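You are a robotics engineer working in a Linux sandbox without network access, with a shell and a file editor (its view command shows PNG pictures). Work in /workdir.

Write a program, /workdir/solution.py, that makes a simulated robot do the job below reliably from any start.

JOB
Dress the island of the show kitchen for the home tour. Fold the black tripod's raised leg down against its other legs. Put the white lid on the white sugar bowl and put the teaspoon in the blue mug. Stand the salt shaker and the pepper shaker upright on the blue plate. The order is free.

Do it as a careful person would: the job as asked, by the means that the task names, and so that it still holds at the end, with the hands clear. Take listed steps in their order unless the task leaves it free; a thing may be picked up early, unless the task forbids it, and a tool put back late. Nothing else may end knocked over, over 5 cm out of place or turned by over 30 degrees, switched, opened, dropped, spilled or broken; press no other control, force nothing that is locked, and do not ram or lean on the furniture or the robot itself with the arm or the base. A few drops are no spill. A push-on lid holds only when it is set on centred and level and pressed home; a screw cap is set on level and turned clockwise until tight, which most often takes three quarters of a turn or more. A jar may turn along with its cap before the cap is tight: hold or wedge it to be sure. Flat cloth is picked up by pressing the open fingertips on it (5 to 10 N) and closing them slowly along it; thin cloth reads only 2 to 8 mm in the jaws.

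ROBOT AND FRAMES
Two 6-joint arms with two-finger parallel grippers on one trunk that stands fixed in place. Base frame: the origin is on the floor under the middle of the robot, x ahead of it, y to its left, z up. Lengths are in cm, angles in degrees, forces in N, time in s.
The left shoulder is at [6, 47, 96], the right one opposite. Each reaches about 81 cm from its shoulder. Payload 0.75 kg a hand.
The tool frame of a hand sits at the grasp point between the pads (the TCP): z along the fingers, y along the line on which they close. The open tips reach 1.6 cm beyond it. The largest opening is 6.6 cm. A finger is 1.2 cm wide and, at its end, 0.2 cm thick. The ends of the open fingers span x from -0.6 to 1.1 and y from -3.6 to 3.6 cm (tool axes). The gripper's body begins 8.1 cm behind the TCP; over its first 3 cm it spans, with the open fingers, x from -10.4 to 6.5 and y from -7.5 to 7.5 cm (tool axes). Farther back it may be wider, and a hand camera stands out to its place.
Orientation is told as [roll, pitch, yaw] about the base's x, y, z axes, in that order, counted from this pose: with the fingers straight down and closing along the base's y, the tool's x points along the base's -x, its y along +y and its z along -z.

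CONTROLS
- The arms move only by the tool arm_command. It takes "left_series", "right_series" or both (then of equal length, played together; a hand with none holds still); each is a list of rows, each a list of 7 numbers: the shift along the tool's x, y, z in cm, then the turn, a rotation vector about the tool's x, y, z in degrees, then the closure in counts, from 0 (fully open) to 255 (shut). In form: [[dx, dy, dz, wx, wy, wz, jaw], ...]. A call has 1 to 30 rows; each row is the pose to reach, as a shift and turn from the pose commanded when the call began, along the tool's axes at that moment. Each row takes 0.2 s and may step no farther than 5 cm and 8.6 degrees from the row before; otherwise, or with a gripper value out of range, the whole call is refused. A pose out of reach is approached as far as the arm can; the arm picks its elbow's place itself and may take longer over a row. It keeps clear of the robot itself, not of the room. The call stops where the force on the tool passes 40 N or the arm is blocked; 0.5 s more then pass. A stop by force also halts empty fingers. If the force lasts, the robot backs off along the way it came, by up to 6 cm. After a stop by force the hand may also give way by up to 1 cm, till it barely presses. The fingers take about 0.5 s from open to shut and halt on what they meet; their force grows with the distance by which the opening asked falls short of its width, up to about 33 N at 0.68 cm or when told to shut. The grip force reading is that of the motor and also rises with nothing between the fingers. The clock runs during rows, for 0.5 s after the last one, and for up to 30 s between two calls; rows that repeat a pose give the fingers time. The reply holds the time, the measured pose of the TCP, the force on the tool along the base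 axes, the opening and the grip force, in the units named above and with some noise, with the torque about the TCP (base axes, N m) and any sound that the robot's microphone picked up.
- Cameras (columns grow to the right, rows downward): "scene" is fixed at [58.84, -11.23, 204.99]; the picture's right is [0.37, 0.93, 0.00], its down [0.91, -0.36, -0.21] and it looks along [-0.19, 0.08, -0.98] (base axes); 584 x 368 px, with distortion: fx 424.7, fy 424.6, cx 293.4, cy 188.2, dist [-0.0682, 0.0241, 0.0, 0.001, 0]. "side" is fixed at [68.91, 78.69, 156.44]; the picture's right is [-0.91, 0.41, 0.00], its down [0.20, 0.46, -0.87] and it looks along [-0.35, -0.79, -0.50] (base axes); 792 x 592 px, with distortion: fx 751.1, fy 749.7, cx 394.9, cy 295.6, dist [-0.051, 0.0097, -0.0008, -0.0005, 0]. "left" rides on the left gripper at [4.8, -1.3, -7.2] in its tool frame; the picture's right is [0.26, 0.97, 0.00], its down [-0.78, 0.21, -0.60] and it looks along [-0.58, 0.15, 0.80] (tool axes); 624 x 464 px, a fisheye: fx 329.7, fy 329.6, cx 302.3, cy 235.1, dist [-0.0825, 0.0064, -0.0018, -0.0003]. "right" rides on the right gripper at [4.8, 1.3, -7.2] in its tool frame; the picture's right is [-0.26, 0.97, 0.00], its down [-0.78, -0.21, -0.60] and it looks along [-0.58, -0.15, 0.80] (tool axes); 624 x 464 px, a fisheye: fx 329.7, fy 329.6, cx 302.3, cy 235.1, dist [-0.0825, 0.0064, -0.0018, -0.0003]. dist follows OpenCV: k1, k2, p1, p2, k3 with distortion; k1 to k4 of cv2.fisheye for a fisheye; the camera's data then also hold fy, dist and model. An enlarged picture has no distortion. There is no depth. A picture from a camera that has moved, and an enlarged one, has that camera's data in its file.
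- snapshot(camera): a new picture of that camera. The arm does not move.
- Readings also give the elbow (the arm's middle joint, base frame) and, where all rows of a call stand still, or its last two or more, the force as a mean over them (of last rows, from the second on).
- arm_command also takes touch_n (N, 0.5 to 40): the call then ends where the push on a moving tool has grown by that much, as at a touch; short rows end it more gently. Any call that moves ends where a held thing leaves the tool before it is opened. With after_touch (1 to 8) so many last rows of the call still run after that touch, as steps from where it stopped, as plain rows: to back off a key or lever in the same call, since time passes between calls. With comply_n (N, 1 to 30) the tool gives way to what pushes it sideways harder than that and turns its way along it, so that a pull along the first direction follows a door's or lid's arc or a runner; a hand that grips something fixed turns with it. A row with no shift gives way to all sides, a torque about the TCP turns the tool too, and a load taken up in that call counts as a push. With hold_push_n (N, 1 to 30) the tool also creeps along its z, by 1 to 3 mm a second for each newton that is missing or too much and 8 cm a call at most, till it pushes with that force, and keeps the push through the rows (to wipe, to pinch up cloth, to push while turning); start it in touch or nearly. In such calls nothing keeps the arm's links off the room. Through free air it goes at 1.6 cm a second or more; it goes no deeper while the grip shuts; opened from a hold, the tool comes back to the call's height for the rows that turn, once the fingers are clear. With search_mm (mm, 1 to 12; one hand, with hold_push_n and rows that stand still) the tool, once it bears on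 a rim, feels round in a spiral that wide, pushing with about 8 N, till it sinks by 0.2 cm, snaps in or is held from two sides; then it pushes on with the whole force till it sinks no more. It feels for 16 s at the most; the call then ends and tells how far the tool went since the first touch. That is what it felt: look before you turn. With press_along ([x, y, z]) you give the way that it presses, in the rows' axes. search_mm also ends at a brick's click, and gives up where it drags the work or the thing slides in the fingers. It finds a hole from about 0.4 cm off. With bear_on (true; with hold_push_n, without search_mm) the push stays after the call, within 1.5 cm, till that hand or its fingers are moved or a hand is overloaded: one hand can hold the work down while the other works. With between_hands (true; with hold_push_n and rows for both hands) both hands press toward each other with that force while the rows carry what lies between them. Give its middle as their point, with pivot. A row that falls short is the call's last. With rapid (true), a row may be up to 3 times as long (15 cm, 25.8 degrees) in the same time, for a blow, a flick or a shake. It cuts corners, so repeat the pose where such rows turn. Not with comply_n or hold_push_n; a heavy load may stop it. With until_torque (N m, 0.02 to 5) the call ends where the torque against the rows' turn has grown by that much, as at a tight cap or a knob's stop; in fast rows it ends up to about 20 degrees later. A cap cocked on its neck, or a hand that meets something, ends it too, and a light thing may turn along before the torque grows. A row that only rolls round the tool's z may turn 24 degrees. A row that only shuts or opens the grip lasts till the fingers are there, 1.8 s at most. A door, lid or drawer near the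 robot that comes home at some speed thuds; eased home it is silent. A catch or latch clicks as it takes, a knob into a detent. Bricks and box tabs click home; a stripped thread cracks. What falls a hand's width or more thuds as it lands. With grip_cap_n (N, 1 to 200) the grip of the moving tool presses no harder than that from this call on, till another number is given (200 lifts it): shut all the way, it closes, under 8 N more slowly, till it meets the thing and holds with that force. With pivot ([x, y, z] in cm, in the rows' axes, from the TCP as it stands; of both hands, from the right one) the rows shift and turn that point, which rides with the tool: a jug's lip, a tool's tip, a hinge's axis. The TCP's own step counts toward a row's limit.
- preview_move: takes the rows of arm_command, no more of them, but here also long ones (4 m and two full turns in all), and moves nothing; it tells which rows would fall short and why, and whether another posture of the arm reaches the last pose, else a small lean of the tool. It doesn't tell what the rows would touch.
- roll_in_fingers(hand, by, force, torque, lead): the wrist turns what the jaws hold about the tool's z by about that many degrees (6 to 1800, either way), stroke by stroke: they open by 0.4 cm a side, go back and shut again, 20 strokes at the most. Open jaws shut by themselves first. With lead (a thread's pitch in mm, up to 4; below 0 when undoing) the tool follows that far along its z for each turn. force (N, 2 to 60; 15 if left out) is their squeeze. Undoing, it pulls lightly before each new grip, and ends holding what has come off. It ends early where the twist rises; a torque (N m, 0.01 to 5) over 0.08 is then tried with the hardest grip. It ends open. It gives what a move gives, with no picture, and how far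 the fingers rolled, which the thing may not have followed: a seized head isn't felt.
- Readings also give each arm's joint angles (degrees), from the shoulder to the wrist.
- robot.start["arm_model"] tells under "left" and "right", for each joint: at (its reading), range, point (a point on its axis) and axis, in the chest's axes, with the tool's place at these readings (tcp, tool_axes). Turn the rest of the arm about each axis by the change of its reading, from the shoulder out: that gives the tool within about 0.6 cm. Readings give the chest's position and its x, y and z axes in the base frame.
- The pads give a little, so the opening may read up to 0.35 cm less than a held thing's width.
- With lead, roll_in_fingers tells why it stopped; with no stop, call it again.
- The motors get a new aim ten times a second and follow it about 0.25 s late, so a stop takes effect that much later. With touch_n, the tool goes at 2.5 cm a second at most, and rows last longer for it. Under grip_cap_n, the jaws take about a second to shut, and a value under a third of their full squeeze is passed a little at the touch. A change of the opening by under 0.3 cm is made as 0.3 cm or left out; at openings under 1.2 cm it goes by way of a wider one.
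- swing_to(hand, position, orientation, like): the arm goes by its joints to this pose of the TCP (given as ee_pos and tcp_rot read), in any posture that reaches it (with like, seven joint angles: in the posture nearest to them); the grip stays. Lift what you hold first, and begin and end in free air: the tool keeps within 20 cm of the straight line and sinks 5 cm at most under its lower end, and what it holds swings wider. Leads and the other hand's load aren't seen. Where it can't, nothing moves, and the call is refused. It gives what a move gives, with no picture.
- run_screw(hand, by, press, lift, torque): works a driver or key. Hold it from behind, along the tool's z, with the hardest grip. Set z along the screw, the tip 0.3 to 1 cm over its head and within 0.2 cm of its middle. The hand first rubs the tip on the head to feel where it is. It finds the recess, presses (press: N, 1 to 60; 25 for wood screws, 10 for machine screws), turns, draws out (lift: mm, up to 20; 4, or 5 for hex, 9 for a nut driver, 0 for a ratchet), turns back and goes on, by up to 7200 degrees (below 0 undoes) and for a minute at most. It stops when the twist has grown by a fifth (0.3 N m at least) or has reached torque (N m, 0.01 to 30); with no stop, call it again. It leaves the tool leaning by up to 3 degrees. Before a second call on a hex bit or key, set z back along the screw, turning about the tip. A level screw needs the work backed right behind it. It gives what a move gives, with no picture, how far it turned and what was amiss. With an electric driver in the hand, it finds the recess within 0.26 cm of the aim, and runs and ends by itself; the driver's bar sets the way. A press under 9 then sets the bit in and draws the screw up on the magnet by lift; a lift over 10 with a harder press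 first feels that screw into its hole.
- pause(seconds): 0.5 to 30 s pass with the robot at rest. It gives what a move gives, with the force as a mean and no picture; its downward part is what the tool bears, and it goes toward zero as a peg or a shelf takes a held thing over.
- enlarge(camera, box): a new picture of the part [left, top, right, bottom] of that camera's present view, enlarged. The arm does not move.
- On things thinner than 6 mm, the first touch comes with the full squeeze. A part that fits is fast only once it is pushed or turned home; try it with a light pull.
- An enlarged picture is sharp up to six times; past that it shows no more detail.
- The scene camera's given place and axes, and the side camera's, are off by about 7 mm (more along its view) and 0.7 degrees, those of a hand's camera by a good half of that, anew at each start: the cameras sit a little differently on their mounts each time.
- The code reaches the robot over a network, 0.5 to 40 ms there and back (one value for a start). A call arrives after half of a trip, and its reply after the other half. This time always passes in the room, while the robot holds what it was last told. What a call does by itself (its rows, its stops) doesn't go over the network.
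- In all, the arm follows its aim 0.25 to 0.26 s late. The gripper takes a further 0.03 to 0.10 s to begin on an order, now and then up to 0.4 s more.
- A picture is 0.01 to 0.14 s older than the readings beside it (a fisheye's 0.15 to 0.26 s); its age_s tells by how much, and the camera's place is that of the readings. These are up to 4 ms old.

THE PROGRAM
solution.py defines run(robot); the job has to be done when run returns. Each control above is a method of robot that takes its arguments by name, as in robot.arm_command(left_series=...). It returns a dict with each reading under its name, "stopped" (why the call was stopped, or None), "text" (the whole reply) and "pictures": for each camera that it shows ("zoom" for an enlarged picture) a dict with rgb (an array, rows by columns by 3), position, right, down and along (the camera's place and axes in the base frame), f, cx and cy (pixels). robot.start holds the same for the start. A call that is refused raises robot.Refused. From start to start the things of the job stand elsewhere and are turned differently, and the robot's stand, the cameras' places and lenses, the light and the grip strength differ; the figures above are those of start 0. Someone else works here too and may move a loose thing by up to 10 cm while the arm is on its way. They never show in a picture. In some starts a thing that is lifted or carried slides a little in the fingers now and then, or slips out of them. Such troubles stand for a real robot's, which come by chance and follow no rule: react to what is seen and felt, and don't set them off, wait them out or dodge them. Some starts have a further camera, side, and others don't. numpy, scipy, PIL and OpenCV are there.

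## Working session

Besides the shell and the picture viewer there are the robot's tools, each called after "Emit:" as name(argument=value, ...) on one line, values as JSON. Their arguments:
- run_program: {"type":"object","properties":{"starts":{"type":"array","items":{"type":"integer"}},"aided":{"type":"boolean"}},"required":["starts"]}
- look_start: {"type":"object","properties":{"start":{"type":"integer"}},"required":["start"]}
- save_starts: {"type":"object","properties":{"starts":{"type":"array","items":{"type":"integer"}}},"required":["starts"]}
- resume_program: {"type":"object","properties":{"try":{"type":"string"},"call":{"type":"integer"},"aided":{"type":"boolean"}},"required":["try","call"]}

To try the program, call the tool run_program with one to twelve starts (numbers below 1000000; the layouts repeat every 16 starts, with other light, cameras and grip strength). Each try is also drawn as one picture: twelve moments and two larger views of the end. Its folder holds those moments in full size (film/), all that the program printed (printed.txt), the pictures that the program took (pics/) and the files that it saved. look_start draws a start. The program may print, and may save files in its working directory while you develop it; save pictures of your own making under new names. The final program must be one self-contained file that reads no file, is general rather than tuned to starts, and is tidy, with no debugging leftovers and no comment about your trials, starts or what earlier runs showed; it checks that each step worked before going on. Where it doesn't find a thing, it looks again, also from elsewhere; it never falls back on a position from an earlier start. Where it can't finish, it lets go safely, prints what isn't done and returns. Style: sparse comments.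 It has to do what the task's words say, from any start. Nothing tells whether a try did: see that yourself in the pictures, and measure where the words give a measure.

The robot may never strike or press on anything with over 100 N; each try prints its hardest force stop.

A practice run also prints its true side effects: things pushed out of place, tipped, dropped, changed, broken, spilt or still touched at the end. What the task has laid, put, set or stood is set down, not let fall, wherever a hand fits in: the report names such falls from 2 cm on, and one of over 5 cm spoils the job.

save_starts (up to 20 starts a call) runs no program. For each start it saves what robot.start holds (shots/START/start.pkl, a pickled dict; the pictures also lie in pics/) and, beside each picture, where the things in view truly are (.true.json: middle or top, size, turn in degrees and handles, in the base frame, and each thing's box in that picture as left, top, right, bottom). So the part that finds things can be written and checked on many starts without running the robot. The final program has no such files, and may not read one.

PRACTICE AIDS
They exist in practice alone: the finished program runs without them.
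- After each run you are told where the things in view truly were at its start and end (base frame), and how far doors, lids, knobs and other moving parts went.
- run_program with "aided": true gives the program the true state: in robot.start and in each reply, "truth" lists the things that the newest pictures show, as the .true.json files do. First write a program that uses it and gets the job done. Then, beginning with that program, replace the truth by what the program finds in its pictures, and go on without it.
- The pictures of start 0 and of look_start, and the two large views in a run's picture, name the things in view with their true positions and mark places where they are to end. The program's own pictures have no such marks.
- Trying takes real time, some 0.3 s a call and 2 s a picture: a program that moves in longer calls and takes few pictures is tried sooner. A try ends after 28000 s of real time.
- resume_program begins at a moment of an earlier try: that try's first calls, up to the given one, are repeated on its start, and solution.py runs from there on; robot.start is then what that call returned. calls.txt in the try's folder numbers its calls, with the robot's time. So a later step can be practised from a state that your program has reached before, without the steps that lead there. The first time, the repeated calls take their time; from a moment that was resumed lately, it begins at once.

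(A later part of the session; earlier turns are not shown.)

Emit:
run_program(starts=[42,43,44,45,46,47,48,49,50,51,52,53])

```text
start 42: the program ran to its end; ended at 727 s after 294 calls; force stops 0; side effects: none; picture: runs/018_start42/film.png
truly, at the start (base frame, cm): third tripod leg middle [38.1, -7.3, 102.1], turned to 45.0 degrees (shut 0.0, open 52.0); sugar bowl lid middle [57.1, -16.1, 93.3], turned 14.0 degrees; sugar bowl middle [69.0, -19.6, 94.7], turned 167.0 degrees; teaspoon middle [41.9, -29.9, 92.2], turned 125.0 degrees; pepper shaker middle [43.6, 12.1, 95.9], turned -8.0 degrees; side plate top [62.3, 28.8, 92.1], turned 162.0 degrees; salt shaker middle [41.6, 21.2, 95.9], turned 165.0 degrees; mug middle [53.0, -32.8, 96.2], turned -90.0 degrees; dial middle [62.5, -55.0, 96.3], turned to 0.0 degrees (shut 0.0, open 355.0); kitchen timer middle [62.5, -55.0, 93.2], turned -90.0 degrees; side plate middle [62.3, 28.8, 92.5], turned 162.0 degrees; price card middle [62.5, -71.0, 96.2], turned -93.0 degrees
truly, at the end (base frame, cm): third tripod leg middle [35.5, -6.6, 95.2], turned to -0.0 degrees (shut 0.0, open 52.0); sugar bowl lid middle [69.0, -19.7, 99.1], turned 28.0 degrees; sugar bowl middle [69.0, -19.6, 94.7], turned 167.0 degrees; teaspoon middle [51.2, -29.2, 98.8], turned -45.0 degrees; mug blue top [53.0, -31.0, 92.2], turned -90.0 degrees; pepper shaker middle [59.7, 27.3, 96.5], turned 7.0 degrees; side plate top [62.3, 28.8, 92.1], turned 161.0 degrees; salt shaker middle [63.7, 31.2, 96.5], turned -150.0 degrees
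truly, parts that move: third tripod leg turns from 0 (shut) to 52 (open) degrees: 45 at the start, -0 to 45 on the way, -0 at the end; dial turns from 0 (shut) to 355 (open) degrees: 0 at the start, 0 to 0 on the way, 0 at the end; first tripod leg turns from 0 (shut) to 52 (open) degrees: 7.7 at the start, 7.4 to 7.7 on the way, 7.5 at the end; tripod extension slides from 0 (shut) to 150 (open) mm: 0 at the start, 0 to 0.1 on the way, 0 at the end; tripod thumb screw turns from 0 (shut) to 120 (open) degrees: 0 at the start, 0 to 0 on the way, 0 at the end; second tripod leg turns from 0 (shut) to 52 (open) degrees: 2.2 at the start, 0.9 to 2.2 on the way, 0.9 at the end; phone clamp jaw slides from 0 (shut) to 28 (open) mm: -0 at the start, -0 to -0 on the way, -0 at the end; tripod head turns from 0 (shut) to 85 (open) degrees: 85 at the start, 85 to 85 on the way, 85 at the end
The island is dressed.

start 43: the program ran to its end; ended at 760 s after 344 calls; force stops 0; side effects: none; picture: runs/018_start43/film.png
truly, at the start (base frame, cm): third tripod leg middle [38.1, 2.7, 102.1], turned to 45.0 degrees (shut 0.0, open 52.0); sugar bowl lid middle [37.3, -7.4, 93.3], turned 18.0 degrees; sugar bowl middle [63.1, -11.1, 94.7], turned -91.0 degrees; teaspoon middle [44.1, -15.4, 92.2], turned -2.0 degrees; mug blue top [51.7, -29.0, 92.2], turned -97.0 degrees; pepper shaker middle [40.5, 28.1, 95.9], turned 58.0 degrees; side plate top [60.4, 20.9, 92.1], turned 178.0 degrees; salt shaker middle [40.4, 36.7, 95.9], turned -152.0 degrees; first tripod leg middle [35.4, 6.5, 93.0], turned to 7.7 degrees (shut 0.0, open 52.0); second tripod leg middle [35.8, 2.2, 92.8], turned to 2.2 degrees (shut 0.0, open 52.0); mug middle [51.5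, -30.8, 96.2], turned -97.0 degrees; dial middle [62.5, -45.0, 96.3], turned to 0.0 degrees (shut 0.0, open 355.0); phone tripod middle [54.1, 6.0, 94.8], turned 97.0 degrees; kitchen timer middle [62.5, -45.0, 93.2], turned -90.0 degrees; price card middle [62.5, -61.0, 96.2], turned -93.0 degrees; tripod extension middle [59.0, 6.5, 95.1], slid to 0.0 (shut 0.0, open 15.0)
truly, at the end (base frame, cm): third tripod leg middle [35.5, 3.5, 95.3], turned to -0.0 degrees (shut 0.0, open 52.0); sugar bowl lid middle [63.2, -11.1, 99.1], turned 18.0 degrees; sugar bowl middle [63.1, -11.1, 94.7], turned -91.0 degrees; teaspoon middle [51.7, -31.5, 98.7], turned 87.0 degrees; mug blue top [51.7, -29.0, 92.2], turned -97.0 degrees; pepper shaker middle [57.7, 20.9, 96.5], turned 28.0 degrees; side plate top [60.4, 20.9, 92.1], turned 178.0 degrees; salt shaker middle [62.0, 23.5, 96.5], turned -137.0 degrees
truly, parts that move: third tripod leg turns from 0 (shut) to 52 (open) degrees: 45 at the start, -0 to 45 on the way, -0 at the end; first tripod leg turns from 0 (shut) to 52 (open) degrees: 7.7 at the start, 7.4 to 7.7 on the way, 7.4 at the end; second tripod leg turns from 0 (shut) to 52 (open) degrees: 2.2 at the start, 1.2 to 2.2 on the way, 1.2 at the end; dial turns from 0 (shut) to 355 (open) degrees: 0 at the start, 0 to 0 on the way, 0 at the end; tripod extension slides from 0 (shut) to 150 (open) mm: 0 at the start, 0 to 0.1 on the way, 0.1 at the end; tripod thumb screw turns from 0 (shut) to 120 (open) degrees: 0 at the start, 0 to 0 on the way, 0 at the end; phone clamp jaw slides from 0 (shut) to 28 (open) mm: -0 at the start, -0 to -0 on the way, -0 at the end; tripod head turns from 0 (shut) to 85 (open) degrees: 85 at the start, 85 to 85 on the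 way, 85 at the end
Trying to put the teaspoon in the mug: the teaspoon is not where it was
The island is dressed.

start 44: the program ran to its end; ended at 765 s after 340 calls; force stops 0; side effects: none; picture: runs/018_start44/film.png
truly, at the start (base frame, cm): third tripod leg middle [33.1, 17.7, 102.1], turned to 45.0 degrees (shut 0.0, open 52.0); sugar bowl lid middle [36.4, 8.8, 93.3], turned -47.0 degrees; sugar bowl middle [66.3, 8.1, 94.7], turned -58.0 degrees; teaspoon middle [32.8, -12.3, 92.2], turned 69.0 degrees; mug blue top [45.0, -8.7, 92.2], turned -102.0 degrees; pepper shaker middle [31.1, 35.1, 95.9], turned 104.0 degrees; side plate top [53.6, 49.5, 92.1], turned -48.0 degrees; salt shaker middle [34.3, 46.4, 95.9], turned -102.0 degrees; first tripod leg middle [30.4, 21.5, 93.0], turned to 7.7 degrees (shut 0.0, open 52.0); second tripod leg middle [30.8, 17.2, 92.8], turned to 2.2 degrees (shut 0.0, open 52.0); phone tripod middle [49.1, 21.0, 94.8], turned 97.0 degrees; price card middle [57.5, -46.0, 96.2], turned -93.0 degrees; tripod extension middle [54.0, 21.5, 95.1], slid to 0.0 (shut 0.0, open 15.0); dial middle [57.5, -30.0, 96.3], turned to 0.0 degrees (shut 0.0, open 355.0); kitchen timer middle [57.5, -30.0, 93.2], turned -90.0 degrees; lid middle [70.0, -53.0, 112.5], turned -90.0 degrees
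truly, at the end (base frame, cm): third tripod leg middle [30.5, 18.3, 95.2], turned to -0.0 degrees (shut 0.0, open 52.0); sugar bowl lid middle [66.2, 8.1, 99.1], turned -92.0 degrees; sugar bowl middle [66.3, 8.1, 94.7], turned -58.0 degrees; teaspoon middle [42.4, -8.2, 98.8], turned -15.0 degrees; mug blue top [45.0, -8.7, 92.2], turned -102.0 degrees; pepper shaker middle [52.2, 51.9, 96.5], turned 148.0 degrees; side plate top [53.6, 49.5, 92.1], turned -48.0 degrees; salt shaker middle [53.6, 46.8, 96.5], turned -102.0 degrees; mobile phone middle [38.0, -88.0, 91.9], turned -90.0 degrees; side plate middle [53.6, 49.5, 92.5], turned -48.0 degrees; price card middle [57.5, -46.0, 96.2], turned -93.0 degrees
truly, parts that move: third tripod leg turns from 0 (shut) to 52 (open) degrees: 45 at the start, -0 to 45 on the way, -0 at the end; first tripod leg turns from 0 (shut) to 52 (open) degrees: 7.7 at the start, 7.6 to 8 on the way, 7.6 at the end; second tripod leg turns from 0 (shut) to 52 (open) degrees: 2.2 at the start, 0.2 to 2.2 on the way, 0.2 at the end; tripod extension slides from 0 (shut) to 150 (open) mm: 0 at the start, 0 to 0.1 on the way, 0 at the end; dial turns from 0 (shut) to 355 (open) degrees: 0 at the start, 0 to 0 on the way, 0 at the end; toaster browning dial turns from 0 (shut) to 250 (open) degrees: 100 at the start, 100 to 100 on the way, 100 at the end; tripod thumb screw turns from 0 (shut) to 120 (open) degrees: 0 at the start, 0 to 0 on the way, 0 at the end; phone clamp jaw slides from 0 (shut) to 28 (open) mm: -0 at the start, -0 to -0 on the way, -0 at the end
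The island is dressed.

start 45: the program ran to its end; ended at 654 s after 289 calls; force stops 0; side effects: none; picture: runs/018_start45/film.png
truly, at the start (base frame, cm): third tripod leg middle [33.1, -12.3, 102.1], turned to 45.0 degrees (shut 0.0, open 52.0); sugar bowl lid middle [41.5, -20.6, 93.3], turned -116.0 degrees; sugar bowl middle [54.2, -22.0, 94.7], turned -162.0 degrees; teaspoon middle [34.2, -33.1, 92.2], turned 27.0 degrees; mug blue top [44.9, -47.1, 92.2], turned -62.0 degrees; pepper shaker middle [34.8, 4.8, 95.9], turned 39.0 degrees; side plate top [57.0, 6.9, 92.1], turned -11.0 degrees; salt shaker middle [51.3, 24.4, 95.9], turned 122.0 degrees; second tripod leg middle [30.8, -12.8, 92.8], turned to 2.2 degrees (shut 0.0, open 52.0); first tripod leg middle [30.4, -8.5, 93.0], turned to 7.7 degrees (shut 0.0, open 52.0); phone tripod middle [49.1, -9.0, 94.8], turned 97.0 degrees; tripod extension middle [54.0, -8.5, 95.1], slid to 0.0 (shut 0.0, open 15.0); mug middle [45.7, -48.7, 96.2], turned -62.0 degrees
truly, at the end (base frame, cm): third tripod leg middle [30.5, -11.5, 95.2], turned to -0.0 degrees (shut 0.0, open 52.0); sugar bowl lid middle [54.2, -21.9, 99.1], turned -132.0 degrees; sugar bowl middle [54.2, -22.0, 94.7], turned -162.0 degrees; teaspoon middle [44.5, -49.7, 98.8], turned 75.0 degrees; mug blue top [44.9, -47.1, 92.2], turned -62.0 degrees; pepper shaker middle [57.3, 4.0, 96.5], turned 39.0 degrees; side plate top [57.0, 6.9, 92.1], turned -11.0 degrees; salt shaker middle [57.1, 9.8, 96.5], turned 156.0 degrees; mug middle [45.7, -48.7, 96.2], turned -62.0 degrees; dial middle [57.5, -60.0, 96.3], turned to 0.0 degrees (shut 0.0, open 355.0); price card middle [57.5, -76.0, 96.2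], turned -93.0 degrees; kitchen timer middle [57.5, -60.0, 93.2], turned -90.0 degrees
truly, parts that move: third tripod leg turns from 0 (shut) to 52 (open) degrees: 45 at the start, -0 to 45 on the way, -0 at the end; second tripod leg turns from 0 (shut) to 52 (open) degrees: 2.2 at the start, 1.2 to 2.2 on the way, 1.2 at the end; first tripod leg turns from 0 (shut) to 52 (open) degrees: 7.7 at the start, 7.4 to 7.7 on the way, 7.4 at the end; tripod extension slides from 0 (shut) to 150 (open) mm: 0 at the start, 0 to 0 on the way, 0 at the end; dial turns from 0 (shut) to 355 (open) degrees: 0 at the start, 0 to 0 on the way, 0 at the end; tripod thumb screw turns from 0 (shut) to 120 (open) degrees: 0 at the start, 0 to 0 on the way, 0 at the end; phone clamp jaw slides from 0 (shut) to 28 (open) mm: -0 at the start, -0 to -0 on the way, -0 at the end; tripod head turns from 0 (shut) to 85 (open) degrees: 85 at the start, 85 to 85 on the way, 85 at the end
The island is dressed.

start 46: the program ran to its end; ended at 639 s after 281 calls; force stops 0; side effects: none; picture: runs/018_start46/film.png
truly, at the start (base frame, cm): third tripod leg middle [33.1, -2.3, 102.1], turned to 45.0 degrees (shut 0.0, open 52.0); sugar bowl lid middle [42.8, -11.6, 93.3], turned 46.0 degrees; sugar bowl middle [57.5, -13.0, 94.7], turned -69.0 degrees; teaspoon middle [31.7, -34.7, 92.2], turned 112.0 degrees; mug blue top [45.4, -27.7, 92.2], turned -74.0 degrees; pepper shaker middle [32.4, 19.6, 95.9], turned -154.0 degrees; side plate top [56.3, 29.7, 92.1], turned -15.0 degrees; salt shaker middle [33.5, 40.6, 95.9], turned -51.0 degrees; second tripod leg middle [30.8, -2.8, 92.8], turned to 2.2 degrees (shut 0.0, open 52.0); first tripod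 leg middle [30.4, 1.5, 93.0], turned to 7.7 degrees (shut 0.0, open 52.0); mug middle [45.9, -29.4, 96.2], turned -74.0 degrees; phone tripod middle [49.1, 1.0, 94.8], turned 97.0 degrees; tripod extension middle [54.0, 1.5, 95.1], slid to 0.0 (shut 0.0, open 15.0); side plate middle [56.3, 29.7, 92.5], turned -15.0 degrees
truly, at the end (base frame, cm): third tripod leg middle [30.5, -1.6, 95.2], turned to -0.0 degrees (shut 0.0, open 52.0); sugar bowl lid middle [57.5, -13.0, 99.1], turned 31.0 degrees; sugar bowl middle [57.5, -13.0, 94.7], turned -69.0 degrees; teaspoon middle [47.7, -27.2, 98.7], turned -168.0 degrees; mug blue top [45.4, -27.7, 92.2], turned -74.0 degrees; pepper shaker middle [54.8, 27.2, 96.5], turned -109.0 degrees; side plate top [56.3, 29.7, 92.1], turned -15.0 degrees; salt shaker middle [56.2, 32.5, 96.5], turned -51.0 degrees; price card middle [57.5, -66.0, 96.2], turned -93.0 degrees; dial middle [57.5, -50.0, 96.3], turned to 0.0 degrees (shut 0.0, open 355.0)
truly, parts that move: third tripod leg turns from 0 (shut) to 52 (open) degrees: 45 at the start, -0 to 45 on the way, -0 at the end; second tripod leg turns from 0 (shut) to 52 (open) degrees: 2.2 at the start, 1 to 2.2 on the way, 1 at the end; first tripod leg turns from 0 (shut) to 52 (open) degrees: 7.7 at the start, 7.4 to 7.7 on the way, 7.4 at the end; tripod extension slides from 0 (shut) to 150 (open) mm: 0 at the start, 0 to 0.1 on the way, 0 at the end; dial turns from 0 (shut) to 355 (open) degrees: 0 at the start, 0 to 0 on the way, 0 at the end; tripod thumb screw turns from 0 (shut) to 120 (open) degrees: 0 at the start, 0 to 0 on the way, 0 at the end; phone clamp jaw slides from 0 (shut) to 28 (open) mm: -0 at the start, -0 to -0 on the way, -0 at the end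; tripod head turns from 0 (shut) to 85 (open) degrees: 85 at the start, 85 to 85 on the way, 85 at the end
The island is dressed.

start 47: the program ran to its end; ended at 722 s after 311 calls; force stops 0; side effects: none; picture: runs/018_start47/film.png
truly, at the start (base frame, cm): third tripod leg middle [33.1, -2.3, 102.1], turned to 45.0 degrees (shut 0.0, open 52.0); sugar bowl lid middle [43.5, -11.2, 93.3], turned -44.0 degrees; sugar bowl middle [61.5, -12.2, 94.7], turned -109.0 degrees; teaspoon middle [42.2, -21.3, 92.2], turned 8.0 degrees; mug blue top [43.2, -34.8, 92.2], turned 88.0 degrees; pepper shaker middle [36.8, 23.2, 95.9], turned -55.0 degrees; side plate top [55.0, 29.7, 92.1], turned -25.0 degrees; salt shaker middle [32.1, 30.7, 95.9], turned -41.0 degrees; mug middle [43.2, -33.0, 96.2], turned 88.0 degrees; dial middle [57.5, -50.0, 96.3], turned to 0.0 degrees (shut 0.0, open 355.0); kitchen timer middle [57.5, -50.0, 93.2], turned -90.0 degrees; side plate middle [55.0, 29.7, 92.5], turned -25.0 degrees; price card middle [57.5, -66.0, 96.2], turned -93.0 degrees; slice of bread middle [63.3, -33.5, 92.8]; toaster cancel button middle [67.5, -50.0, 95.3], slid to -0.0 (shut 0.0, open 0.2); side plate middle [63.4, -33.5, 92.5], turned -90.0 degrees
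truly, at the end (base frame, cm): third tripod leg middle [30.5, -1.5, 95.2], turned to -0.0 degrees (shut 0.0, open 52.0); sugar bowl lid middle [61.6, -12.1, 99.1], turned -44.0 degrees; sugar bowl middle [61.5, -12.2, 94.7], turned -109.0 degrees; teaspoon middle [44.8, -33.2, 98.7], turned -127.0 degrees; mug blue top [43.2, -34.8, 92.2], turned 89.0 degrees; pepper shaker middle [56.4, 32.1, 96.5], turned -55.0 degrees; side plate top [55.0, 29.7, 92.1], turned -25.0 degrees; salt shaker middle [52.5, 28.3, 96.5], turned -41.0 degrees; price card middle [57.5, -66.0, 96.2], turned -93.0 degrees; mug middle [43.2, -33.0, 96.2], turned 89.0 degrees; dial middle [57.5, -50.0, 96.3], turned to 0.0 degrees (shut 0.0, open 355.0)
truly, parts that move: third tripod leg turns from 0 (shut) to 52 (open) degrees: 45 at the start, -0 to 45 on the way, -0 at the end; dial turns from 0 (shut) to 355 (open) degrees: 0 at the start, 0 to 0 on the way, 0 at the end; toaster cancel button slides from 0 (shut) to 2 (open) mm: -0 at the start, -0 to -0 on the way, -0 at the end; toaster browning dial turns from 0 (shut) to 250 (open) degrees: 100 at the start, 100 to 100 on the way, 100 at the end; tripod extension slides from 0 (shut) to 150 (open) mm: 0 at the start, 0 to 0.1 on the way, 0 at the end; tripod thumb screw turns from 0 (shut) to 120 (open) degrees: 0 at the start, 0 to 0 on the way, 0 at the end; first tripod leg turns from 0 (shut) to 52 (open) degrees: 7.7 at the start, 6.7 to 7.7 on the way, 6.9 at the end; phone clamp jaw slides from 0 (shut) to 28 (open) mm: -0 at the start, -0 to -0 on the way, -0 at the end
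Trying to put the teaspoon in the mug: the right arm stopped: stopped in row 17 (right hand): the held thing left the tool; the commanded pose is now the measured one
The island is dressed.

start 48: the program ran to its end; ended at 842 s after 346 calls; force stops 0; side effects: none; picture: runs/018_start48/film.png
truly, at the start (base frame, cm): third tripod leg middle [38.1, -17.3, 102.1], turned to 45.0 degrees (shut 0.0, open 52.0); sugar bowl lid middle [36.6, -29.8, 93.3], turned 167.0 degrees; sugar bowl middle [54.8, -27.6, 94.7], turned 173.0 degrees; teaspoon middle [42.0, -42.8, 92.2], turned -65.0 degrees; mug blue top [53.1, -45.0, 92.2], turned -94.0 degrees; pepper shaker middle [38.8, 6.7, 95.9], turned -53.0 degrees; side plate top [65.4, 3.2, 92.1], turned 18.0 degrees; salt shaker middle [47.6, 23.3, 95.9], turned -103.0 degrees; second tripod leg middle [35.8, -17.8, 92.8], turned to 2.2 degrees (shut 0.0, open 52.0); first tripod leg middle [35.4, -13.5, 93.0], turned to 7.7 degrees (shut 0.0, open 52.0); phone tripod middle [54.1, -14.0, 94.8], turned 97.0 degrees; tripod extension middle [59.0, -13.5, 95.1], slid to 0.0 (shut 0.0, open 15.0); mug middle [53.0, -46.8, 96.2], turned -94.0 degrees
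truly, at the end (base frame, cm): third tripod leg middle [35.5, -16.5, 95.3], turned to -0.0 degrees (shut 0.0, open 52.0); sugar bowl lid middle [54.8, -27.7, 99.1], turned 165.0 degrees; sugar bowl middle [54.8, -27.6, 94.7], turned 173.0 degrees; teaspoon middle [55.5, -44.5, 98.7], turned -167.0 degrees; mug blue top [53.1, -45.0, 92.2], turned -94.0 degrees; pepper shaker middle [66.9, 5.6, 96.5], turned 37.0 degrees; side plate top [65.4, 3.2, 92.1], turned 18.0 degrees; salt shaker middle [62.9, 1.5, 96.5], turned -119.0 degrees; mug middle [53.0, -46.8, 96.2], turned -94.0 degrees
truly, parts that move: third tripod leg turns from 0 (shut) to 52 (open) degrees: 45 at the start, -0 to 45 on the way, -0 at the end; second tripod leg turns from 0 (shut) to 52 (open) degrees: 2.2 at the start, 1.2 to 2.2 on the way, 1.2 at the end; first tripod leg turns from 0 (shut) to 52 (open) degrees: 7.7 at the start, 7.3 to 7.7 on the way, 7.3 at the end; tripod extension slides from 0 (shut) to 150 (open) mm: 0 at the start, 0 to 0 on the way, 0 at the end; dial turns from 0 (shut) to 355 (open) degrees: 0 at the start, 0 to 0 on the way, 0 at the end; tripod thumb screw turns from 0 (shut) to 120 (open) degrees: 0 at the start, 0 to 0 on the way, 0 at the end; phone clamp jaw slides from 0 (shut) to 28 (open) mm: -0 at the start, -0 to -0 on the way, -0 at the end; tripod head turns from 0 (shut) to 85 (open) degrees: 85 at the start, 85 to 85 on the way, 85 at the end
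The island is dressed.

start 49: the program ran to its end; ended at 730 s after 300 calls; force stops 0; side effects: none; picture: runs/018_start49/film.png
truly, at the start (base frame, cm): third tripod leg middle [33.1, -2.3, 102.1], turned to 45.0 degrees (shut 0.0, open 52.0); sugar bowl lid middle [35.0, -10.2, 93.3], turned -102.0 degrees; sugar bowl middle [65.8, -13.4, 94.7], turned -162.0 degrees; teaspoon middle [38.6, -25.4, 92.2], turned -60.0 degrees; mug blue top [42.0, -38.4, 92.2], turned -92.0 degrees; pepper shaker middle [31.2, 17.7, 95.9], turned 135.0 degrees; side plate top [62.7, 28.7, 92.1], turned 133.0 degrees; salt shaker middle [42.2, 34.9, 95.9], turned 15.0 degrees; mug middle [42.0, -40.2, 96.2], turned -92.0 degrees; dial middle [57.5, -50.0, 96.3], turned to 0.0 degrees (shut 0.0, open 355.0); kitchen timer middle [57.5, -50.0, 93.2], turned -90.0 degrees; price card middle [57.5, -66.0, 96.2], turned -93.0 degrees; slice of bread middle [63.3, -33.5, 92.8]; toaster cancel button middle [67.5, -50.0, 95.3], slid to -0.0 (shut 0.0, open 0.2); side plate middle [63.4, -33.5, 92.5], turned -90.0 degrees; toaster browning dial middle [67.2, -56.0, 95.3], turned to 100.0 degrees (shut 0.0, open 250.0)
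truly, at the end (base frame, cm): third tripod leg middle [30.5, -1.5, 95.2], turned to -0.0 degrees (shut 0.0, open 52.0); sugar bowl lid middle [65.9, -13.3, 99.1], turned -84.0 degrees; sugar bowl middle [65.8, -13.4, 94.7], turned -162.0 degrees; teaspoon middle [39.8, -39.9, 98.8], turned 14.0 degrees; mug blue top [42.0, -38.4, 92.2], turned -92.0 degrees; pepper shaker middle [62.7, 26.0, 96.5], turned -163.0 degrees; side plate top [62.7, 28.7, 92.1], turned 133.0 degrees; salt shaker middle [61.3, 31.1, 96.5], turned 47.0 degrees; mug middle [42.0, -40.2, 96.2], turned -92.0 degrees; price card middle [57.5, -66.0, 96.2], turned -93.0 degrees; dial middle [57.5, -50.0, 96.3], turned to 0.0 degrees (shut 0.0, open 355.0)
truly, parts that move: third tripod leg turns from 0 (shut) to 52 (open) degrees: 45 at the start, -0 to 45 on the way, -0 at the end; dial turns from 0 (shut) to 355 (open) degrees: 0 at the start, 0 to 0 on the way, 0 at the end; toaster cancel button slides from 0 (shut) to 2 (open) mm: -0 at the start, -0 to -0 on the way, -0 at the end; toaster browning dial turns from 0 (shut) to 250 (open) degrees: 100 at the start, 100 to 100 on the way, 100 at the end; tripod extension slides from 0 (shut) to 150 (open) mm: 0 at the start, 0 to 0.1 on the way, 0 at the end; tripod thumb screw turns from 0 (shut) to 120 (open) degrees: 0 at the start, 0 to 0 on the way, 0 at the end; first tripod leg turns from 0 (shut) to 52 (open) degrees: 7.7 at the start, 7.2 to 7.7 on the way, 7.3 at the end; phone clamp jaw slides from 0 (shut) to 28 (open) mm: -0 at the start, -0 to -0 on the way, -0 at the end
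Trying to put the teaspoon in the mug: the teaspoon is not where it was
The island is dressed.

start 50: the program ran to its end; ended at 820 s after 364 calls; force stops 0; side effects: none; picture: runs/018_start50/film.png
truly, at the start (base frame, cm): third tripod leg middle [43.1, -2.3, 102.1], turned to 45.0 degrees (shut 0.0, open 52.0); sugar bowl lid middle [56.6, -13.0, 93.3], turned -152.0 degrees; sugar bowl middle [71.5, -12.8, 94.7], turned -53.0 degrees; teaspoon middle [42.9, -12.2, 92.2], turned 44.0 degrees; mug blue top [50.5, -35.7, 92.2], turned 149.0 degrees; pepper shaker middle [48.7, 17.5, 95.9], turned 35.0 degrees; side plate top [66.2, 27.5, 92.1], turned -161.0 degrees; salt shaker middle [48.2, 27.2, 95.9], turned 127.0 degrees; mug middle [49.0, -34.8, 96.2], turned 149.0 degrees; dial middle [67.5, -50.0, 96.3], turned to 0.0 degrees (shut 0.0, open 355.0); kitchen timer middle [67.5, -50.0, 93.2], turned -90.0 degrees
truly, at the end (base frame, cm): third tripod leg middle [40.5, -1.5, 95.3], turned to -0.0 degrees (shut 0.0, open 52.0); sugar bowl lid middle [71.5, -12.8, 99.1], turned -137.0 degrees; sugar bowl middle [71.5, -12.8, 94.7], turned -53.0 degrees; teaspoon middle [51.8, -36.6, 98.3], turned 150.0 degrees; mug blue top [50.5, -35.7, 92.2], turned 149.0 degrees; pepper shaker middle [67.7, 30.0, 96.5], turned 20.0 degrees; side plate top [66.2, 27.5, 92.1], turned -161.0 degrees; salt shaker middle [63.7, 26.0, 96.5], turned 96.0 degrees
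truly, parts that move: third tripod leg turns from 0 (shut) to 52 (open) degrees: 45 at the start, -0 to 45 on the way, -0 at the end; dial turns from 0 (shut) to 355 (open) degrees: 0 at the start, 0 to 0 on the way, 0 at the end; first tripod leg turns from 0 (shut) to 52 (open) degrees: 7.7 at the start, 7.6 to 7.7 on the way, 7.6 at the end; second tripod leg turns from 0 (shut) to 52 (open) degrees: 2.2 at the start, 1.3 to 2.2 on the way, 1.3 at the end; tripod extension slides from 0 (shut) to 150 (open) mm: 0 at the start, 0 to 0.1 on the way, 0.1 at the end; tripod thumb screw turns from 0 (shut) to 120 (open) degrees: 0 at the start, 0 to 0 on the way, 0 at the end; phone clamp jaw slides from 0 (shut) to 28 (open) mm: -0 at the start, -0 to -0 on the way, -0 at the end; tripod head turns from 0 (shut) to 85 (open) degrees: 85 at the start, 85 to 85 on the way, 85 at the end
The island is dressed.

start 51: the program ran to its end; ended at 948 s after 367 calls; force stops 0; side effects: none; picture: runs/018_start51/film.png
truly, at the start (base frame, cm): third tripod leg middle [33.1, 7.7, 102.1], turned to 45.0 degrees (shut 0.0, open 52.0); sugar bowl lid middle [44.3, -8.6, 93.3], turned 86.0 degrees; sugar bowl middle [58.4, -4.4, 94.7], turned 122.0 degrees; teaspoon middle [31.9, -11.2, 92.2], turned -89.0 degrees; mug blue top [45.8, -27.3, 92.2], turned 145.0 degrees; pepper shaker middle [45.7, 36.5, 95.9], turned 72.0 degrees; side plate top [63.0, 28.4, 92.1], turned -89.0 degrees; salt shaker middle [44.9, 45.6, 95.9], turned 50.0 degrees; first tripod leg middle [30.4, 11.5, 93.0], turned to 7.7 degrees (shut 0.0, open 52.0); second tripod leg middle [30.8, 7.2, 92.8], turned to 2.2 degrees (shut 0.0, open 52.0); phone tripod middle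 [49.1, 11.0, 94.8], turned 97.0 degrees; mug middle [44.3, -26.3, 96.2], turned 145.0 degrees; dial middle [57.5, -40.0, 96.3], turned to 0.0 degrees (shut 0.0, open 355.0); tripod extension middle [54.0, 11.5, 95.1], slid to 0.0 (shut 0.0, open 15.0); price card middle [57.5, -56.0, 96.2], turned -93.0 degrees; kitchen timer middle [57.5, -40.0, 93.2], turned -90.0 degrees
truly, at the end (base frame, cm): third tripod leg middle [30.5, 8.3, 95.2], turned to -0.0 degrees (shut 0.0, open 52.0); sugar bowl lid middle [58.5, -4.4, 99.1], turned 86.0 degrees; sugar bowl middle [58.4, -4.4, 94.7], turned 122.0 degrees; teaspoon middle [44.8, -25.5, 98.5], turned -62.0 degrees; mug blue top [45.8, -27.3, 92.2], turned 145.0 degrees; pepper shaker middle [65.5, 29.9, 96.5], turned 45.0 degrees; side plate top [63.0, 28.4, 92.1], turned -89.0 degrees; salt shaker middle [60.2, 28.4, 96.5], turned 5.0 degrees; price card middle [57.5, -56.0, 96.2], turned -93.0 degrees
truly, parts that move: third tripod leg turns from 0 (shut) to 52 (open) degrees: 45 at the start, -0 to 45 on the way, -0 at the end; first tripod leg turns from 0 (shut) to 52 (open) degrees: 7.7 at the start, 7.7 to 8.4 on the way, 7.7 at the end; second tripod leg turns from 0 (shut) to 52 (open) degrees: 2.2 at the start, 0 to 2.2 on the way, 0 at the end; dial turns from 0 (shut) to 355 (open) degrees: 0 at the start, 0 to 0 on the way, 0 at the end; tripod extension slides from 0 (shut) to 150 (open) mm: 0 at the start, 0 to 0.1 on the way, 0.1 at the end; toaster browning dial turns from 0 (shut) to 250 (open) degrees: 100 at the start, 100 to 100 on the way, 100 at the end; toaster cancel button slides from 0 (shut) to 2 (open) mm: -0 at the start, -0 to -0 on the way, -0 at the end; tripod thumb screw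 turns from 0 (shut) to 120 (open) degrees: 0 at the start, 0 to 0 on the way, 0 at the end
Not done: fold the tripod's leg

start 52: the program ran to its end; ended at 1691 s after 349 calls; force stops 0; side effects: none; picture: runs/018_start52/film.png
truly, at the start (base frame, cm): third tripod leg middle [43.1, -12.3, 102.1], turned to 45.0 degrees (shut 0.0, open 52.0); sugar bowl lid middle [54.9, -22.1, 93.3], turned 86.0 degrees; sugar bowl middle [71.6, -26.6, 94.7], turned 10.0 degrees; teaspoon middle [42.6, -32.7, 92.2], turned -79.0 degrees; mug blue top [54.7, -38.7, 92.2], turned -60.0 degrees; pepper shaker middle [46.7, 6.7, 95.9], turned 39.0 degrees; side plate top [66.1, 11.4, 92.1], turned -111.0 degrees; salt shaker middle [47.8, 26.2, 95.9], turned -112.0 degrees; second tripod leg middle [40.8, -12.8, 92.8], turned to 2.2 degrees (shut 0.0, open 52.0); first tripod leg middle [40.4, -8.5, 93.0], turned to 7.7 degrees (shut 0.0, open 52.0); phone tripod middle [59.1, -9.0, 94.8], turned 97.0 degrees; mug middle [55.6, -40.3, 96.2], turned -60.0 degrees; tripod extension middle [64.0, -8.5, 95.1], slid to 0.0 (shut 0.0, open 15.0)
truly, at the end (base frame, cm): third tripod leg middle [40.5, -11.6, 95.3], turned to -0.0 degrees (shut 0.0, open 52.0); sugar bowl lid middle [71.7, -26.7, 99.1], turned 101.0 degrees; sugar bowl middle [71.6, -26.6, 94.7], turned 10.0 degrees; teaspoon middle [56.5, -37.0, 98.7], turned -139.0 degrees; mug blue top [54.7, -38.7, 92.2], turned -60.0 degrees; pepper shaker middle [66.0, 8.4, 96.5], turned 23.0 degrees; side plate top [66.1, 11.4, 92.1], turned -111.0 degrees; salt shaker middle [64.6, 13.7, 96.5], turned -68.0 degrees
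truly, parts that move: third tripod leg turns from 0 (shut) to 52 (open) degrees: 45 at the start, -0 to 45 on the way, -0 at the end; second tripod leg turns from 0 (shut) to 52 (open) degrees: 2.2 at the start, 1.2 to 2.2 on the way, 1.2 at the end; first tripod leg turns from 0 (shut) to 52 (open) degrees: 7.7 at the start, 7.4 to 7.7 on the way, 7.4 at the end; tripod extension slides from 0 (shut) to 150 (open) mm: 0 at the start, 0 to 0 on the way, 0 at the end; tripod thumb screw turns from 0 (shut) to 120 (open) degrees: 0 at the start, 0 to 0 on the way, 0 at the end; phone clamp jaw slides from 0 (shut) to 28 (open) mm: -0 at the start, -0 to -0 on the way, -0 at the end; tripod head turns from 0 (shut) to 85 (open) degrees: 85 at the start, 85 to 85 on the way, 85 at the end; dial turns from 0 (shut) to 355 (open) degrees: 0 at the start, 0 to 0 on the way, 0 at the end
Not done: put the teaspoon in the mug

start 53: the program ran to its end; ended at 655 s after 278 calls; force stops 0; side effects: none; picture: runs/018_start53/film.png
truly, at the start (base frame, cm): third tripod leg middle [33.1, -12.3, 102.1], turned to 45.0 degrees (shut 0.0, open 52.0); sugar bowl lid middle [40.0, -25.0, 93.3], turned -48.0 degrees; sugar bowl middle [64.6, -24.6, 94.7], turned 42.0 degrees; teaspoon middle [33.2, -43.2, 92.2], turned -97.0 degrees; mug blue top [44.2, -45.1, 92.2], turned -109.0 degrees; pepper shaker middle [36.0, 4.7, 95.9], turned -12.0 degrees; side plate top [62.2, 18.5, 92.1], turned 176.0 degrees; salt shaker middle [42.2, 33.5, 95.9], turned -130.0 degrees; second tripod leg middle [30.8, -12.8, 92.8], turned to 2.2 degrees (shut 0.0, open 52.0); first tripod leg middle [30.4, -8.5, 93.0], turned to 7.7 degrees (shut 0.0, open 52.0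); phone tripod middle [49.1, -9.0, 94.8], turned 97.0 degrees; tripod extension middle [54.0, -8.5, 95.1], slid to 0.0 (shut 0.0, open 15.0); mug middle [43.6, -46.8, 96.2], turned -109.0 degrees; tripod thumb screw middle [62.7, -4.6, 95.6], turned to 0.0 degrees (shut 0.0, open 120.0); phone clamp jaw middle [66.3, -7.0, 99.1], slid to -0.0 (shut 0.0, open 2.8); tripod head middle [65.3, -7.2, 94.7], turned to 85.0 degrees (shut 0.0, open 85.0)
truly, at the end (base frame, cm): third tripod leg middle [30.5, -11.5, 95.2], turned to -0.0 degrees (shut 0.0, open 52.0); sugar bowl lid middle [64.8, -24.6, 99.1], turned -32.0 degrees; sugar bowl middle [64.7, -24.6, 94.7], turned 41.0 degrees; teaspoon middle [46.4, -44.5, 98.7], turned -161.0 degrees; mug blue top [44.2, -45.1, 92.2], turned -109.0 degrees; pepper shaker middle [64.6, 19.9, 96.5], turned 48.0 degrees; side plate top [62.2, 18.5, 92.1], turned 176.0 degrees; salt shaker middle [59.3, 18.4, 96.5], turned -160.0 degrees; mug middle [43.6, -46.8, 96.2], turned -109.0 degrees; dial middle [57.5, -60.0, 96.3], turned to 0.0 degrees (shut 0.0, open 355.0); price card middle [57.5, -76.0, 96.2], turned -93.0 degrees; kitchen timer middle [57.5, -60.0, 93.2], turned -90.0 degrees
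truly, parts that move: third tripod leg turns from 0 (shut) to 52 (open) degrees: 45 at the start, -0 to 45 on the way, -0 at the end; second tripod leg turns from 0 (shut) to 52 (open) degrees: 2.2 at the start, 1.2 to 2.2 on the way, 1.2 at the end; first tripod leg turns from 0 (shut) to 52 (open) degrees: 7.7 at the start, 7.3 to 7.7 on the way, 7.3 at the end; tripod extension slides from 0 (shut) to 150 (open) mm: 0 at the start, 0 to 0.1 on the way, 0 at the end; tripod thumb screw turns from 0 (shut) to 120 (open) degrees: 0 at the start, 0 to 0 on the way, 0 at the end; phone clamp jaw slides from 0 (shut) to 28 (open) mm: -0 at the start, -0 to -0 on the way, -0 at the end; tripod head turns from 0 (shut) to 85 (open) degrees: 85 at the start, 85 to 85 on the way, 85 at the end; dial turns from 0 (shut) to 355 (open) degrees: 0 at the start, 0 to 0 on the way, 0 at the end
The island is dressed.
```

```bash
cd /workdir/runs; echo == 51; grep "SURVEY\|FOLD\|tripod\b.*shift" 018_start51/log.txt | sed "s/'lid'.*//" | cut -c1-150; echo == 52; grep -v "follow\|jaw" 018_start52/log.txt | awk '/PLAN teaspoon/{p=1} p' | sed "s/'tripod.*'mug'/'mug'/; s/'plate'.*//" | cut -c1-170 | head -22
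```

```text
== 51
 473/ 146 SURVEY #1 {'tripod': [40.0, 9.86], 'opening': 46, 
 479/ 146 FOLD left
 502/ 215   confirm tripod #2 [0.81] shift [0. 0.] 0.0
 508/ 218   confirm tripod #3 [0.84] shift [0. 0.] 0.0
 709/ 238 SURVEY #4 {'tripod': [40.0, 9.61], 'opening': 6, 
 719/ 238 FOLD left
 743/ 284   confirm tripod #5 [0.83] shift [-0.02  0.04] 0.1
 747/ 287   confirm tripod #6 [0.84] shift [ 0.05 -0.02] 0.1
 927/ 307 SURVEY #7 {'tripod': [39.98, 9.61], 'opening': 8, 
 937/ 307 FOLD left
 962/ 353   confirm tripod #8 [0.83] shift [-0.02  0.04] 0.1
 969/ 357   confirm tripod #9 [0.85] shift [ 0.05 -0.02] 0.1
1178/ 378 SURVEY #10 {'tripod': [39.99, 9.62], 'opening': 5, 
1186/ 378 FOLD left
1210/ 424   confirm tripod #11 [0.81] shift [-0.02  0.04] 0.1
1216/ 426   confirm tripod #12 [0.84] shift [ 0.05 -0.02] 0.1
1439/ 447 SURVEY #13 {'tripod': [39.99, 9.62], 'opening': 3, 
1810/ 561 SURVEY #32 {'tripod': [39.99, 9.63], 'opening': 5, 
1821/ 561 FOLD left
1845/ 608   confirm tripod #33 [0.82] shift [-0.02  0.04] 0.1
1851/ 610   confirm tripod #34 [0.83] shift [ 0.05 -0.02] 0.1
2063/ 631 SURVEY #35 {'tripod': [40.0, 9.65], 'opening': 6, 
2372/ 735 SURVEY #54 {'tripod': [39.99, 9.62], 'opening': 7, 
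2587/ 842 SURVEY #75 {'tripod': [39.99, 9.62], 'opening': 5, 
2711/ 940 SURVEY #94 {'tripod': [39.99, 9.62], 'opening': 7, 
== 52
 997/ 348 PLAN teaspoon mug ('right', np.float64(2.1), 35)
1030/ 390   LIE True [0.7  0.46]
1032/ 390   confirm teaspoon #24,25 [0.64 0.76] shift [ 0.01 -0.09] 0.8
1043/ 396   confirm teaspoon #26 [0.75] shift [ 0.02 -0.09] 0.6
1051/ 400   confirm teaspoon #27 [0.76] shift [0.03 0.01] 0.0
1074/ 405   held teaspoon #28,29 [0.5  0.59] -> [0.74 0.7 ] moved [-0.13  0.03 -0.  ] turn 0.0 at [ 42.95 -32.41  93.21] axis [-0.2   0.98 -0.03] gap 0.7
1076/ 405 DELIVER [ 56.56 -36.76  99.29] 1.8 32
1108/ 419   held teaspoon #30,31 [0.36 0.22] -> [0.78 0.44] moved [ 0.14  0.08 -0.07] turn 0.0 at [ 57.56 -36.24 110.03] axis [0.17 0.17 0.97] gap 0.66
1112/ 419   confirm mug #32,33 [0.22 0.82] shift [0.09 0.07] 0.0
1133/ 424   held teaspoon #34,35 [0.68 0.27] -> [0.7  0.25] moved [ 0.04  0.12 -0.12] turn 0.0 at [ 57.36 -35.98 108.48] axis [0.17 0.17 0.97] gap 0.66
1136/ 424   confirm mug #36,37 [0.19 0.8 ] shift [0.02 0.06] 0.0
1158/ 434   held teaspoon #38,39 [0.67 0.08] -> [ 0.79 -0.01] moved [ 0.23  0.28 -0.09] turn 0.0 at [ 56.77 -36.46  98.98] axis [0.17 0.16 0.97] gap 0.66
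1160/ 434   confirm mug #40,41 [0.65 0.79] shift [0.18 0.18] 0.0
1160/ 434   SET_DOWN True apart 0.50
1356/ 450 SURVEY #42 {'mug': [55.07, -38.23], 'filled': np.False_, 'spoon': None, 
1532/ 450 SURVEY #43 {'mug': [55.07, -38.23], 'filled': np.False_, 'spoon': None, 
1677/ 523 SURVEY #44 {'mug': None, 'filled': False, 'spoon': None, 
1863/ 557 SURVEY #45 {'mug': None, 'filled': False, 'spoon': None, 
2046/ 591 SURVEY #46 {'mug': None, 'filled': False, 'spoon': None, 
2201/ 626 SURVEY #47 {'mug': None, 'filled': False, 'spoon': None, 
2342/ 660 SURVEY #48 {'mug': None, 'filled': False, 'spoon': None, 
2439/ 694 SURVEY #49 {'mug': None, 'filled': False, 'spoon': None, 
```

```bash
cd /workdir/runs; for s in 43 49 47; do echo == $s; grep -v "follow\|jaw" 018_start$s/log.txt | awk '/PLAN teaspoon/{p=1} /PLAN shaker/{p=0} p' | sed "s/'tripod.*'mug'/'mug'/; s/'plate'.*//" | cut -c1-190 | head -16; done; grep -c "confirm FAILED\|TROUBLE" 018*/log.txt | tr '\n' ' '
```

```text
== 43
1159/ 376 PLAN teaspoon mug ('right', np.float64(2.1), 35)
1193/ 423   LIE True [0.07 0.07]
1196/ 423   confirm FAILED teaspoon #36,37 [-0.01 -0.08]
1426/ 440 SURVEY #38 {'mug': [51.86, -29.0], 'filled': np.False_, 'spoon': [51.22, -18.73], 
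1432/ 440 PLAN teaspoon mug ('right', np.float64(2.1), 35)
1480/ 486   LIE True [0.73 0.46]
1481/ 486   confirm teaspoon #39,40 [0.7  0.76] shift [ 0.05 -0.  ] 0.4
1491/ 491   confirm teaspoon #41 [0.72] shift [0.25 0.03] 0.5
1499/ 495   confirm teaspoon #42 [0.67] shift [ 0.01 -0.04] 0.5
1518/ 500   held teaspoon #43,44 [0.4  0.54] -> [0.63 0.6 ] moved [-0.15  0.12  0.16] turn 0.0 at [ 51.4  -18.67  93.34] axis [-1.   -0.02 -0.03] gap 0.7
1520/ 500 DELIVER [ 51.86 -29.72  99.7 ] 2.0 50
1559/ 522   held teaspoon #45,46 [0.43 0.42] -> [0.55 0.54] moved [0.04 0.04 0.19] turn 0.0 at [ 51.85 -30.95 110.65] axis [ 0.   -0.18  0.98] gap 0.7
1561/ 522   confirm mug #47,48 [0.   0.83] shift [-0.04  0.  ] 0.0
1585/ 528   held teaspoon #49,50 [0.38 0.64] -> [0.52 0.65] moved [-0.04  0.08 -0.04] turn 0.0 at [ 51.87 -30.71 109.04] axis [-0.   -0.18  0.98] gap 0.7
1587/ 528   confirm mug #51,52 [0.06 0.83] shift [-0.03 -0.04] 0.0
1615/ 538   held teaspoon #53,54 [0.43 0.59] -> [0.67 0.57] moved [ 0.02 -0.03 -0.18] turn 0.0 at [ 51.96 -29.75  99.56] axis [-0.01 -0.18  0.98] gap 0.7
== 49
1044/ 356 PLAN teaspoon mug ('right', np.float64(2.0), 35)
1081/ 401   LIE True [0.06 0.06]
1083/ 401   confirm FAILED teaspoon #24,25 [-0.08  0.03]
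1290/ 416 SURVEY #26 {'mug': [42.71, -38.29], 'filled': np.False_, 'spoon': [47.18, -24.35], 
1308/ 416 PLAN teaspoon mug ('right', np.float64(2.1), 46)
1359/ 462   LIE True [0.52 0.4 ]
1362/ 462   confirm teaspoon #27,28 [0.34 0.69] shift [-0.18  0.15] 0.6
1375/ 467   confirm teaspoon #29 [0.47] shift [ 0.54 -0.53] 1.0
1391/ 474   confirm teaspoon #30 [0.49] shift [-0.21  0.23] 0.3
1415/ 479   held teaspoon #31,32 [0.29 0.36] -> [0.36 0.6 ] moved [-0.11  0.24  0.05] turn 0.0 at [ 47.29 -24.49  93.19] axis [-0.64  0.76 -0.02] gap 0.66
1420/ 479 DELIVER [ 42.09 -38.65  99.7 ] 3.0 52
1460/ 495   held teaspoon #33,34 [0.13 0.22] -> [ 0.57 -0.  ] moved [-0.18  0.22 -0.25] turn 0.0 at [ 40.85 -39.2  110.17] axis [-0.15 -0.08  0.99] gap 0.66
1464/ 495   confirm mug #35,36 [0.59 0.85] shift [-0.01  0.01] 0.0
1486/ 501   held teaspoon #37,38 [ 0.48 -0.02] -> [0.5  0.05] moved [ 0.13  0.14 -0.19] turn 0.0 at [ 41.41 -39.14 108.62] axis [-0.15 -0.08  0.98] gap 0.66
1489/ 501   confirm mug #39,40 [0.53 0.83] shift [0. 0.] 0.0
1510/ 511   held teaspoon #41,42 [0.27 0.12] -> [0.46 0.23] moved [ 0.3  -0.14 -0.04] turn 0.0 at [ 42.36 -38.88  99.36] axis [-0.15 -0.09  0.98] gap 0.66
== 47
1099/ 341 PLAN teaspoon mug ('right', np.float64(2.2), 35)
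1130/ 386   LIE True [0.73 0.48]
1132/ 386   confirm teaspoon #24,25 [0.7  0.76] shift [-0.    0.02] 0.7
1140/ 391   confirm teaspoon #26 [0.73] shift [0.3  0.15] 0.1
1148/ 395   confirm teaspoon #27 [0.7] shift [-0.02 -0.11] 0.2
1167/ 400   held teaspoon #28,29 [0.22 0.22] -> [0.81 0.25] moved [ 0.16  0.17 -0.15] turn 0.0 at [ 42.68 -21.29  93.02] axis [-0.99 -0.15 -0.02] gap 0.68
1169/ 400 DELIVER [ 44.73 -33.3   99.29] 1.5 48
1175/ 408 TROUBLE in command the right arm stopped: stopped in row 17 (right hand): the held thing left the tool; the commanded pose is now the measured one
1401/ 418 SURVEY #30 {'mug': [43.25, -34.76], 'filled': np.False_, 'spoon': [35.14, -22.52], 
1417/ 418 PLAN teaspoon mug ('right', np.float64(2.2), 35)
1467/ 462   LIE True [0.62 0.44]
1468/ 462   confirm teaspoon #31,32 [0.57 0.68] shift [-0.19 -0.  ] 0.7
1478/ 466   confirm teaspoon #33 [0.62] shift [-0.02  0.04] 0.4
1492/ 473   confirm teaspoon #34 [0.6] shift [-0.03 -0.  ] 0.1
1507/ 478   held teaspoon #35,36 [0.2  0.28] -> [0.43 0.14] moved [0.18 0.25 0.11] turn 0.0 at [ 35.26 -22.49  93.47] axis [-0.98 -0.22 -0.03] gap 0.68
1509/ 478 DELIVER [ 44.73 -33.28  99.29] 1.4 52
018_start42/log.txt:0 018_start43/log.txt:1 018_start44/log.txt:0 018_start45/log.txt:0 018_start46/log.txt:0 018_start47/log.txt:1 018_start48/log.txt:0 018_start49/log.txt:1 018_start50/log.txt:1 018_start51/log.txt:0 018_start52/log.txt:0 018_start53/log.txt:0 
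```

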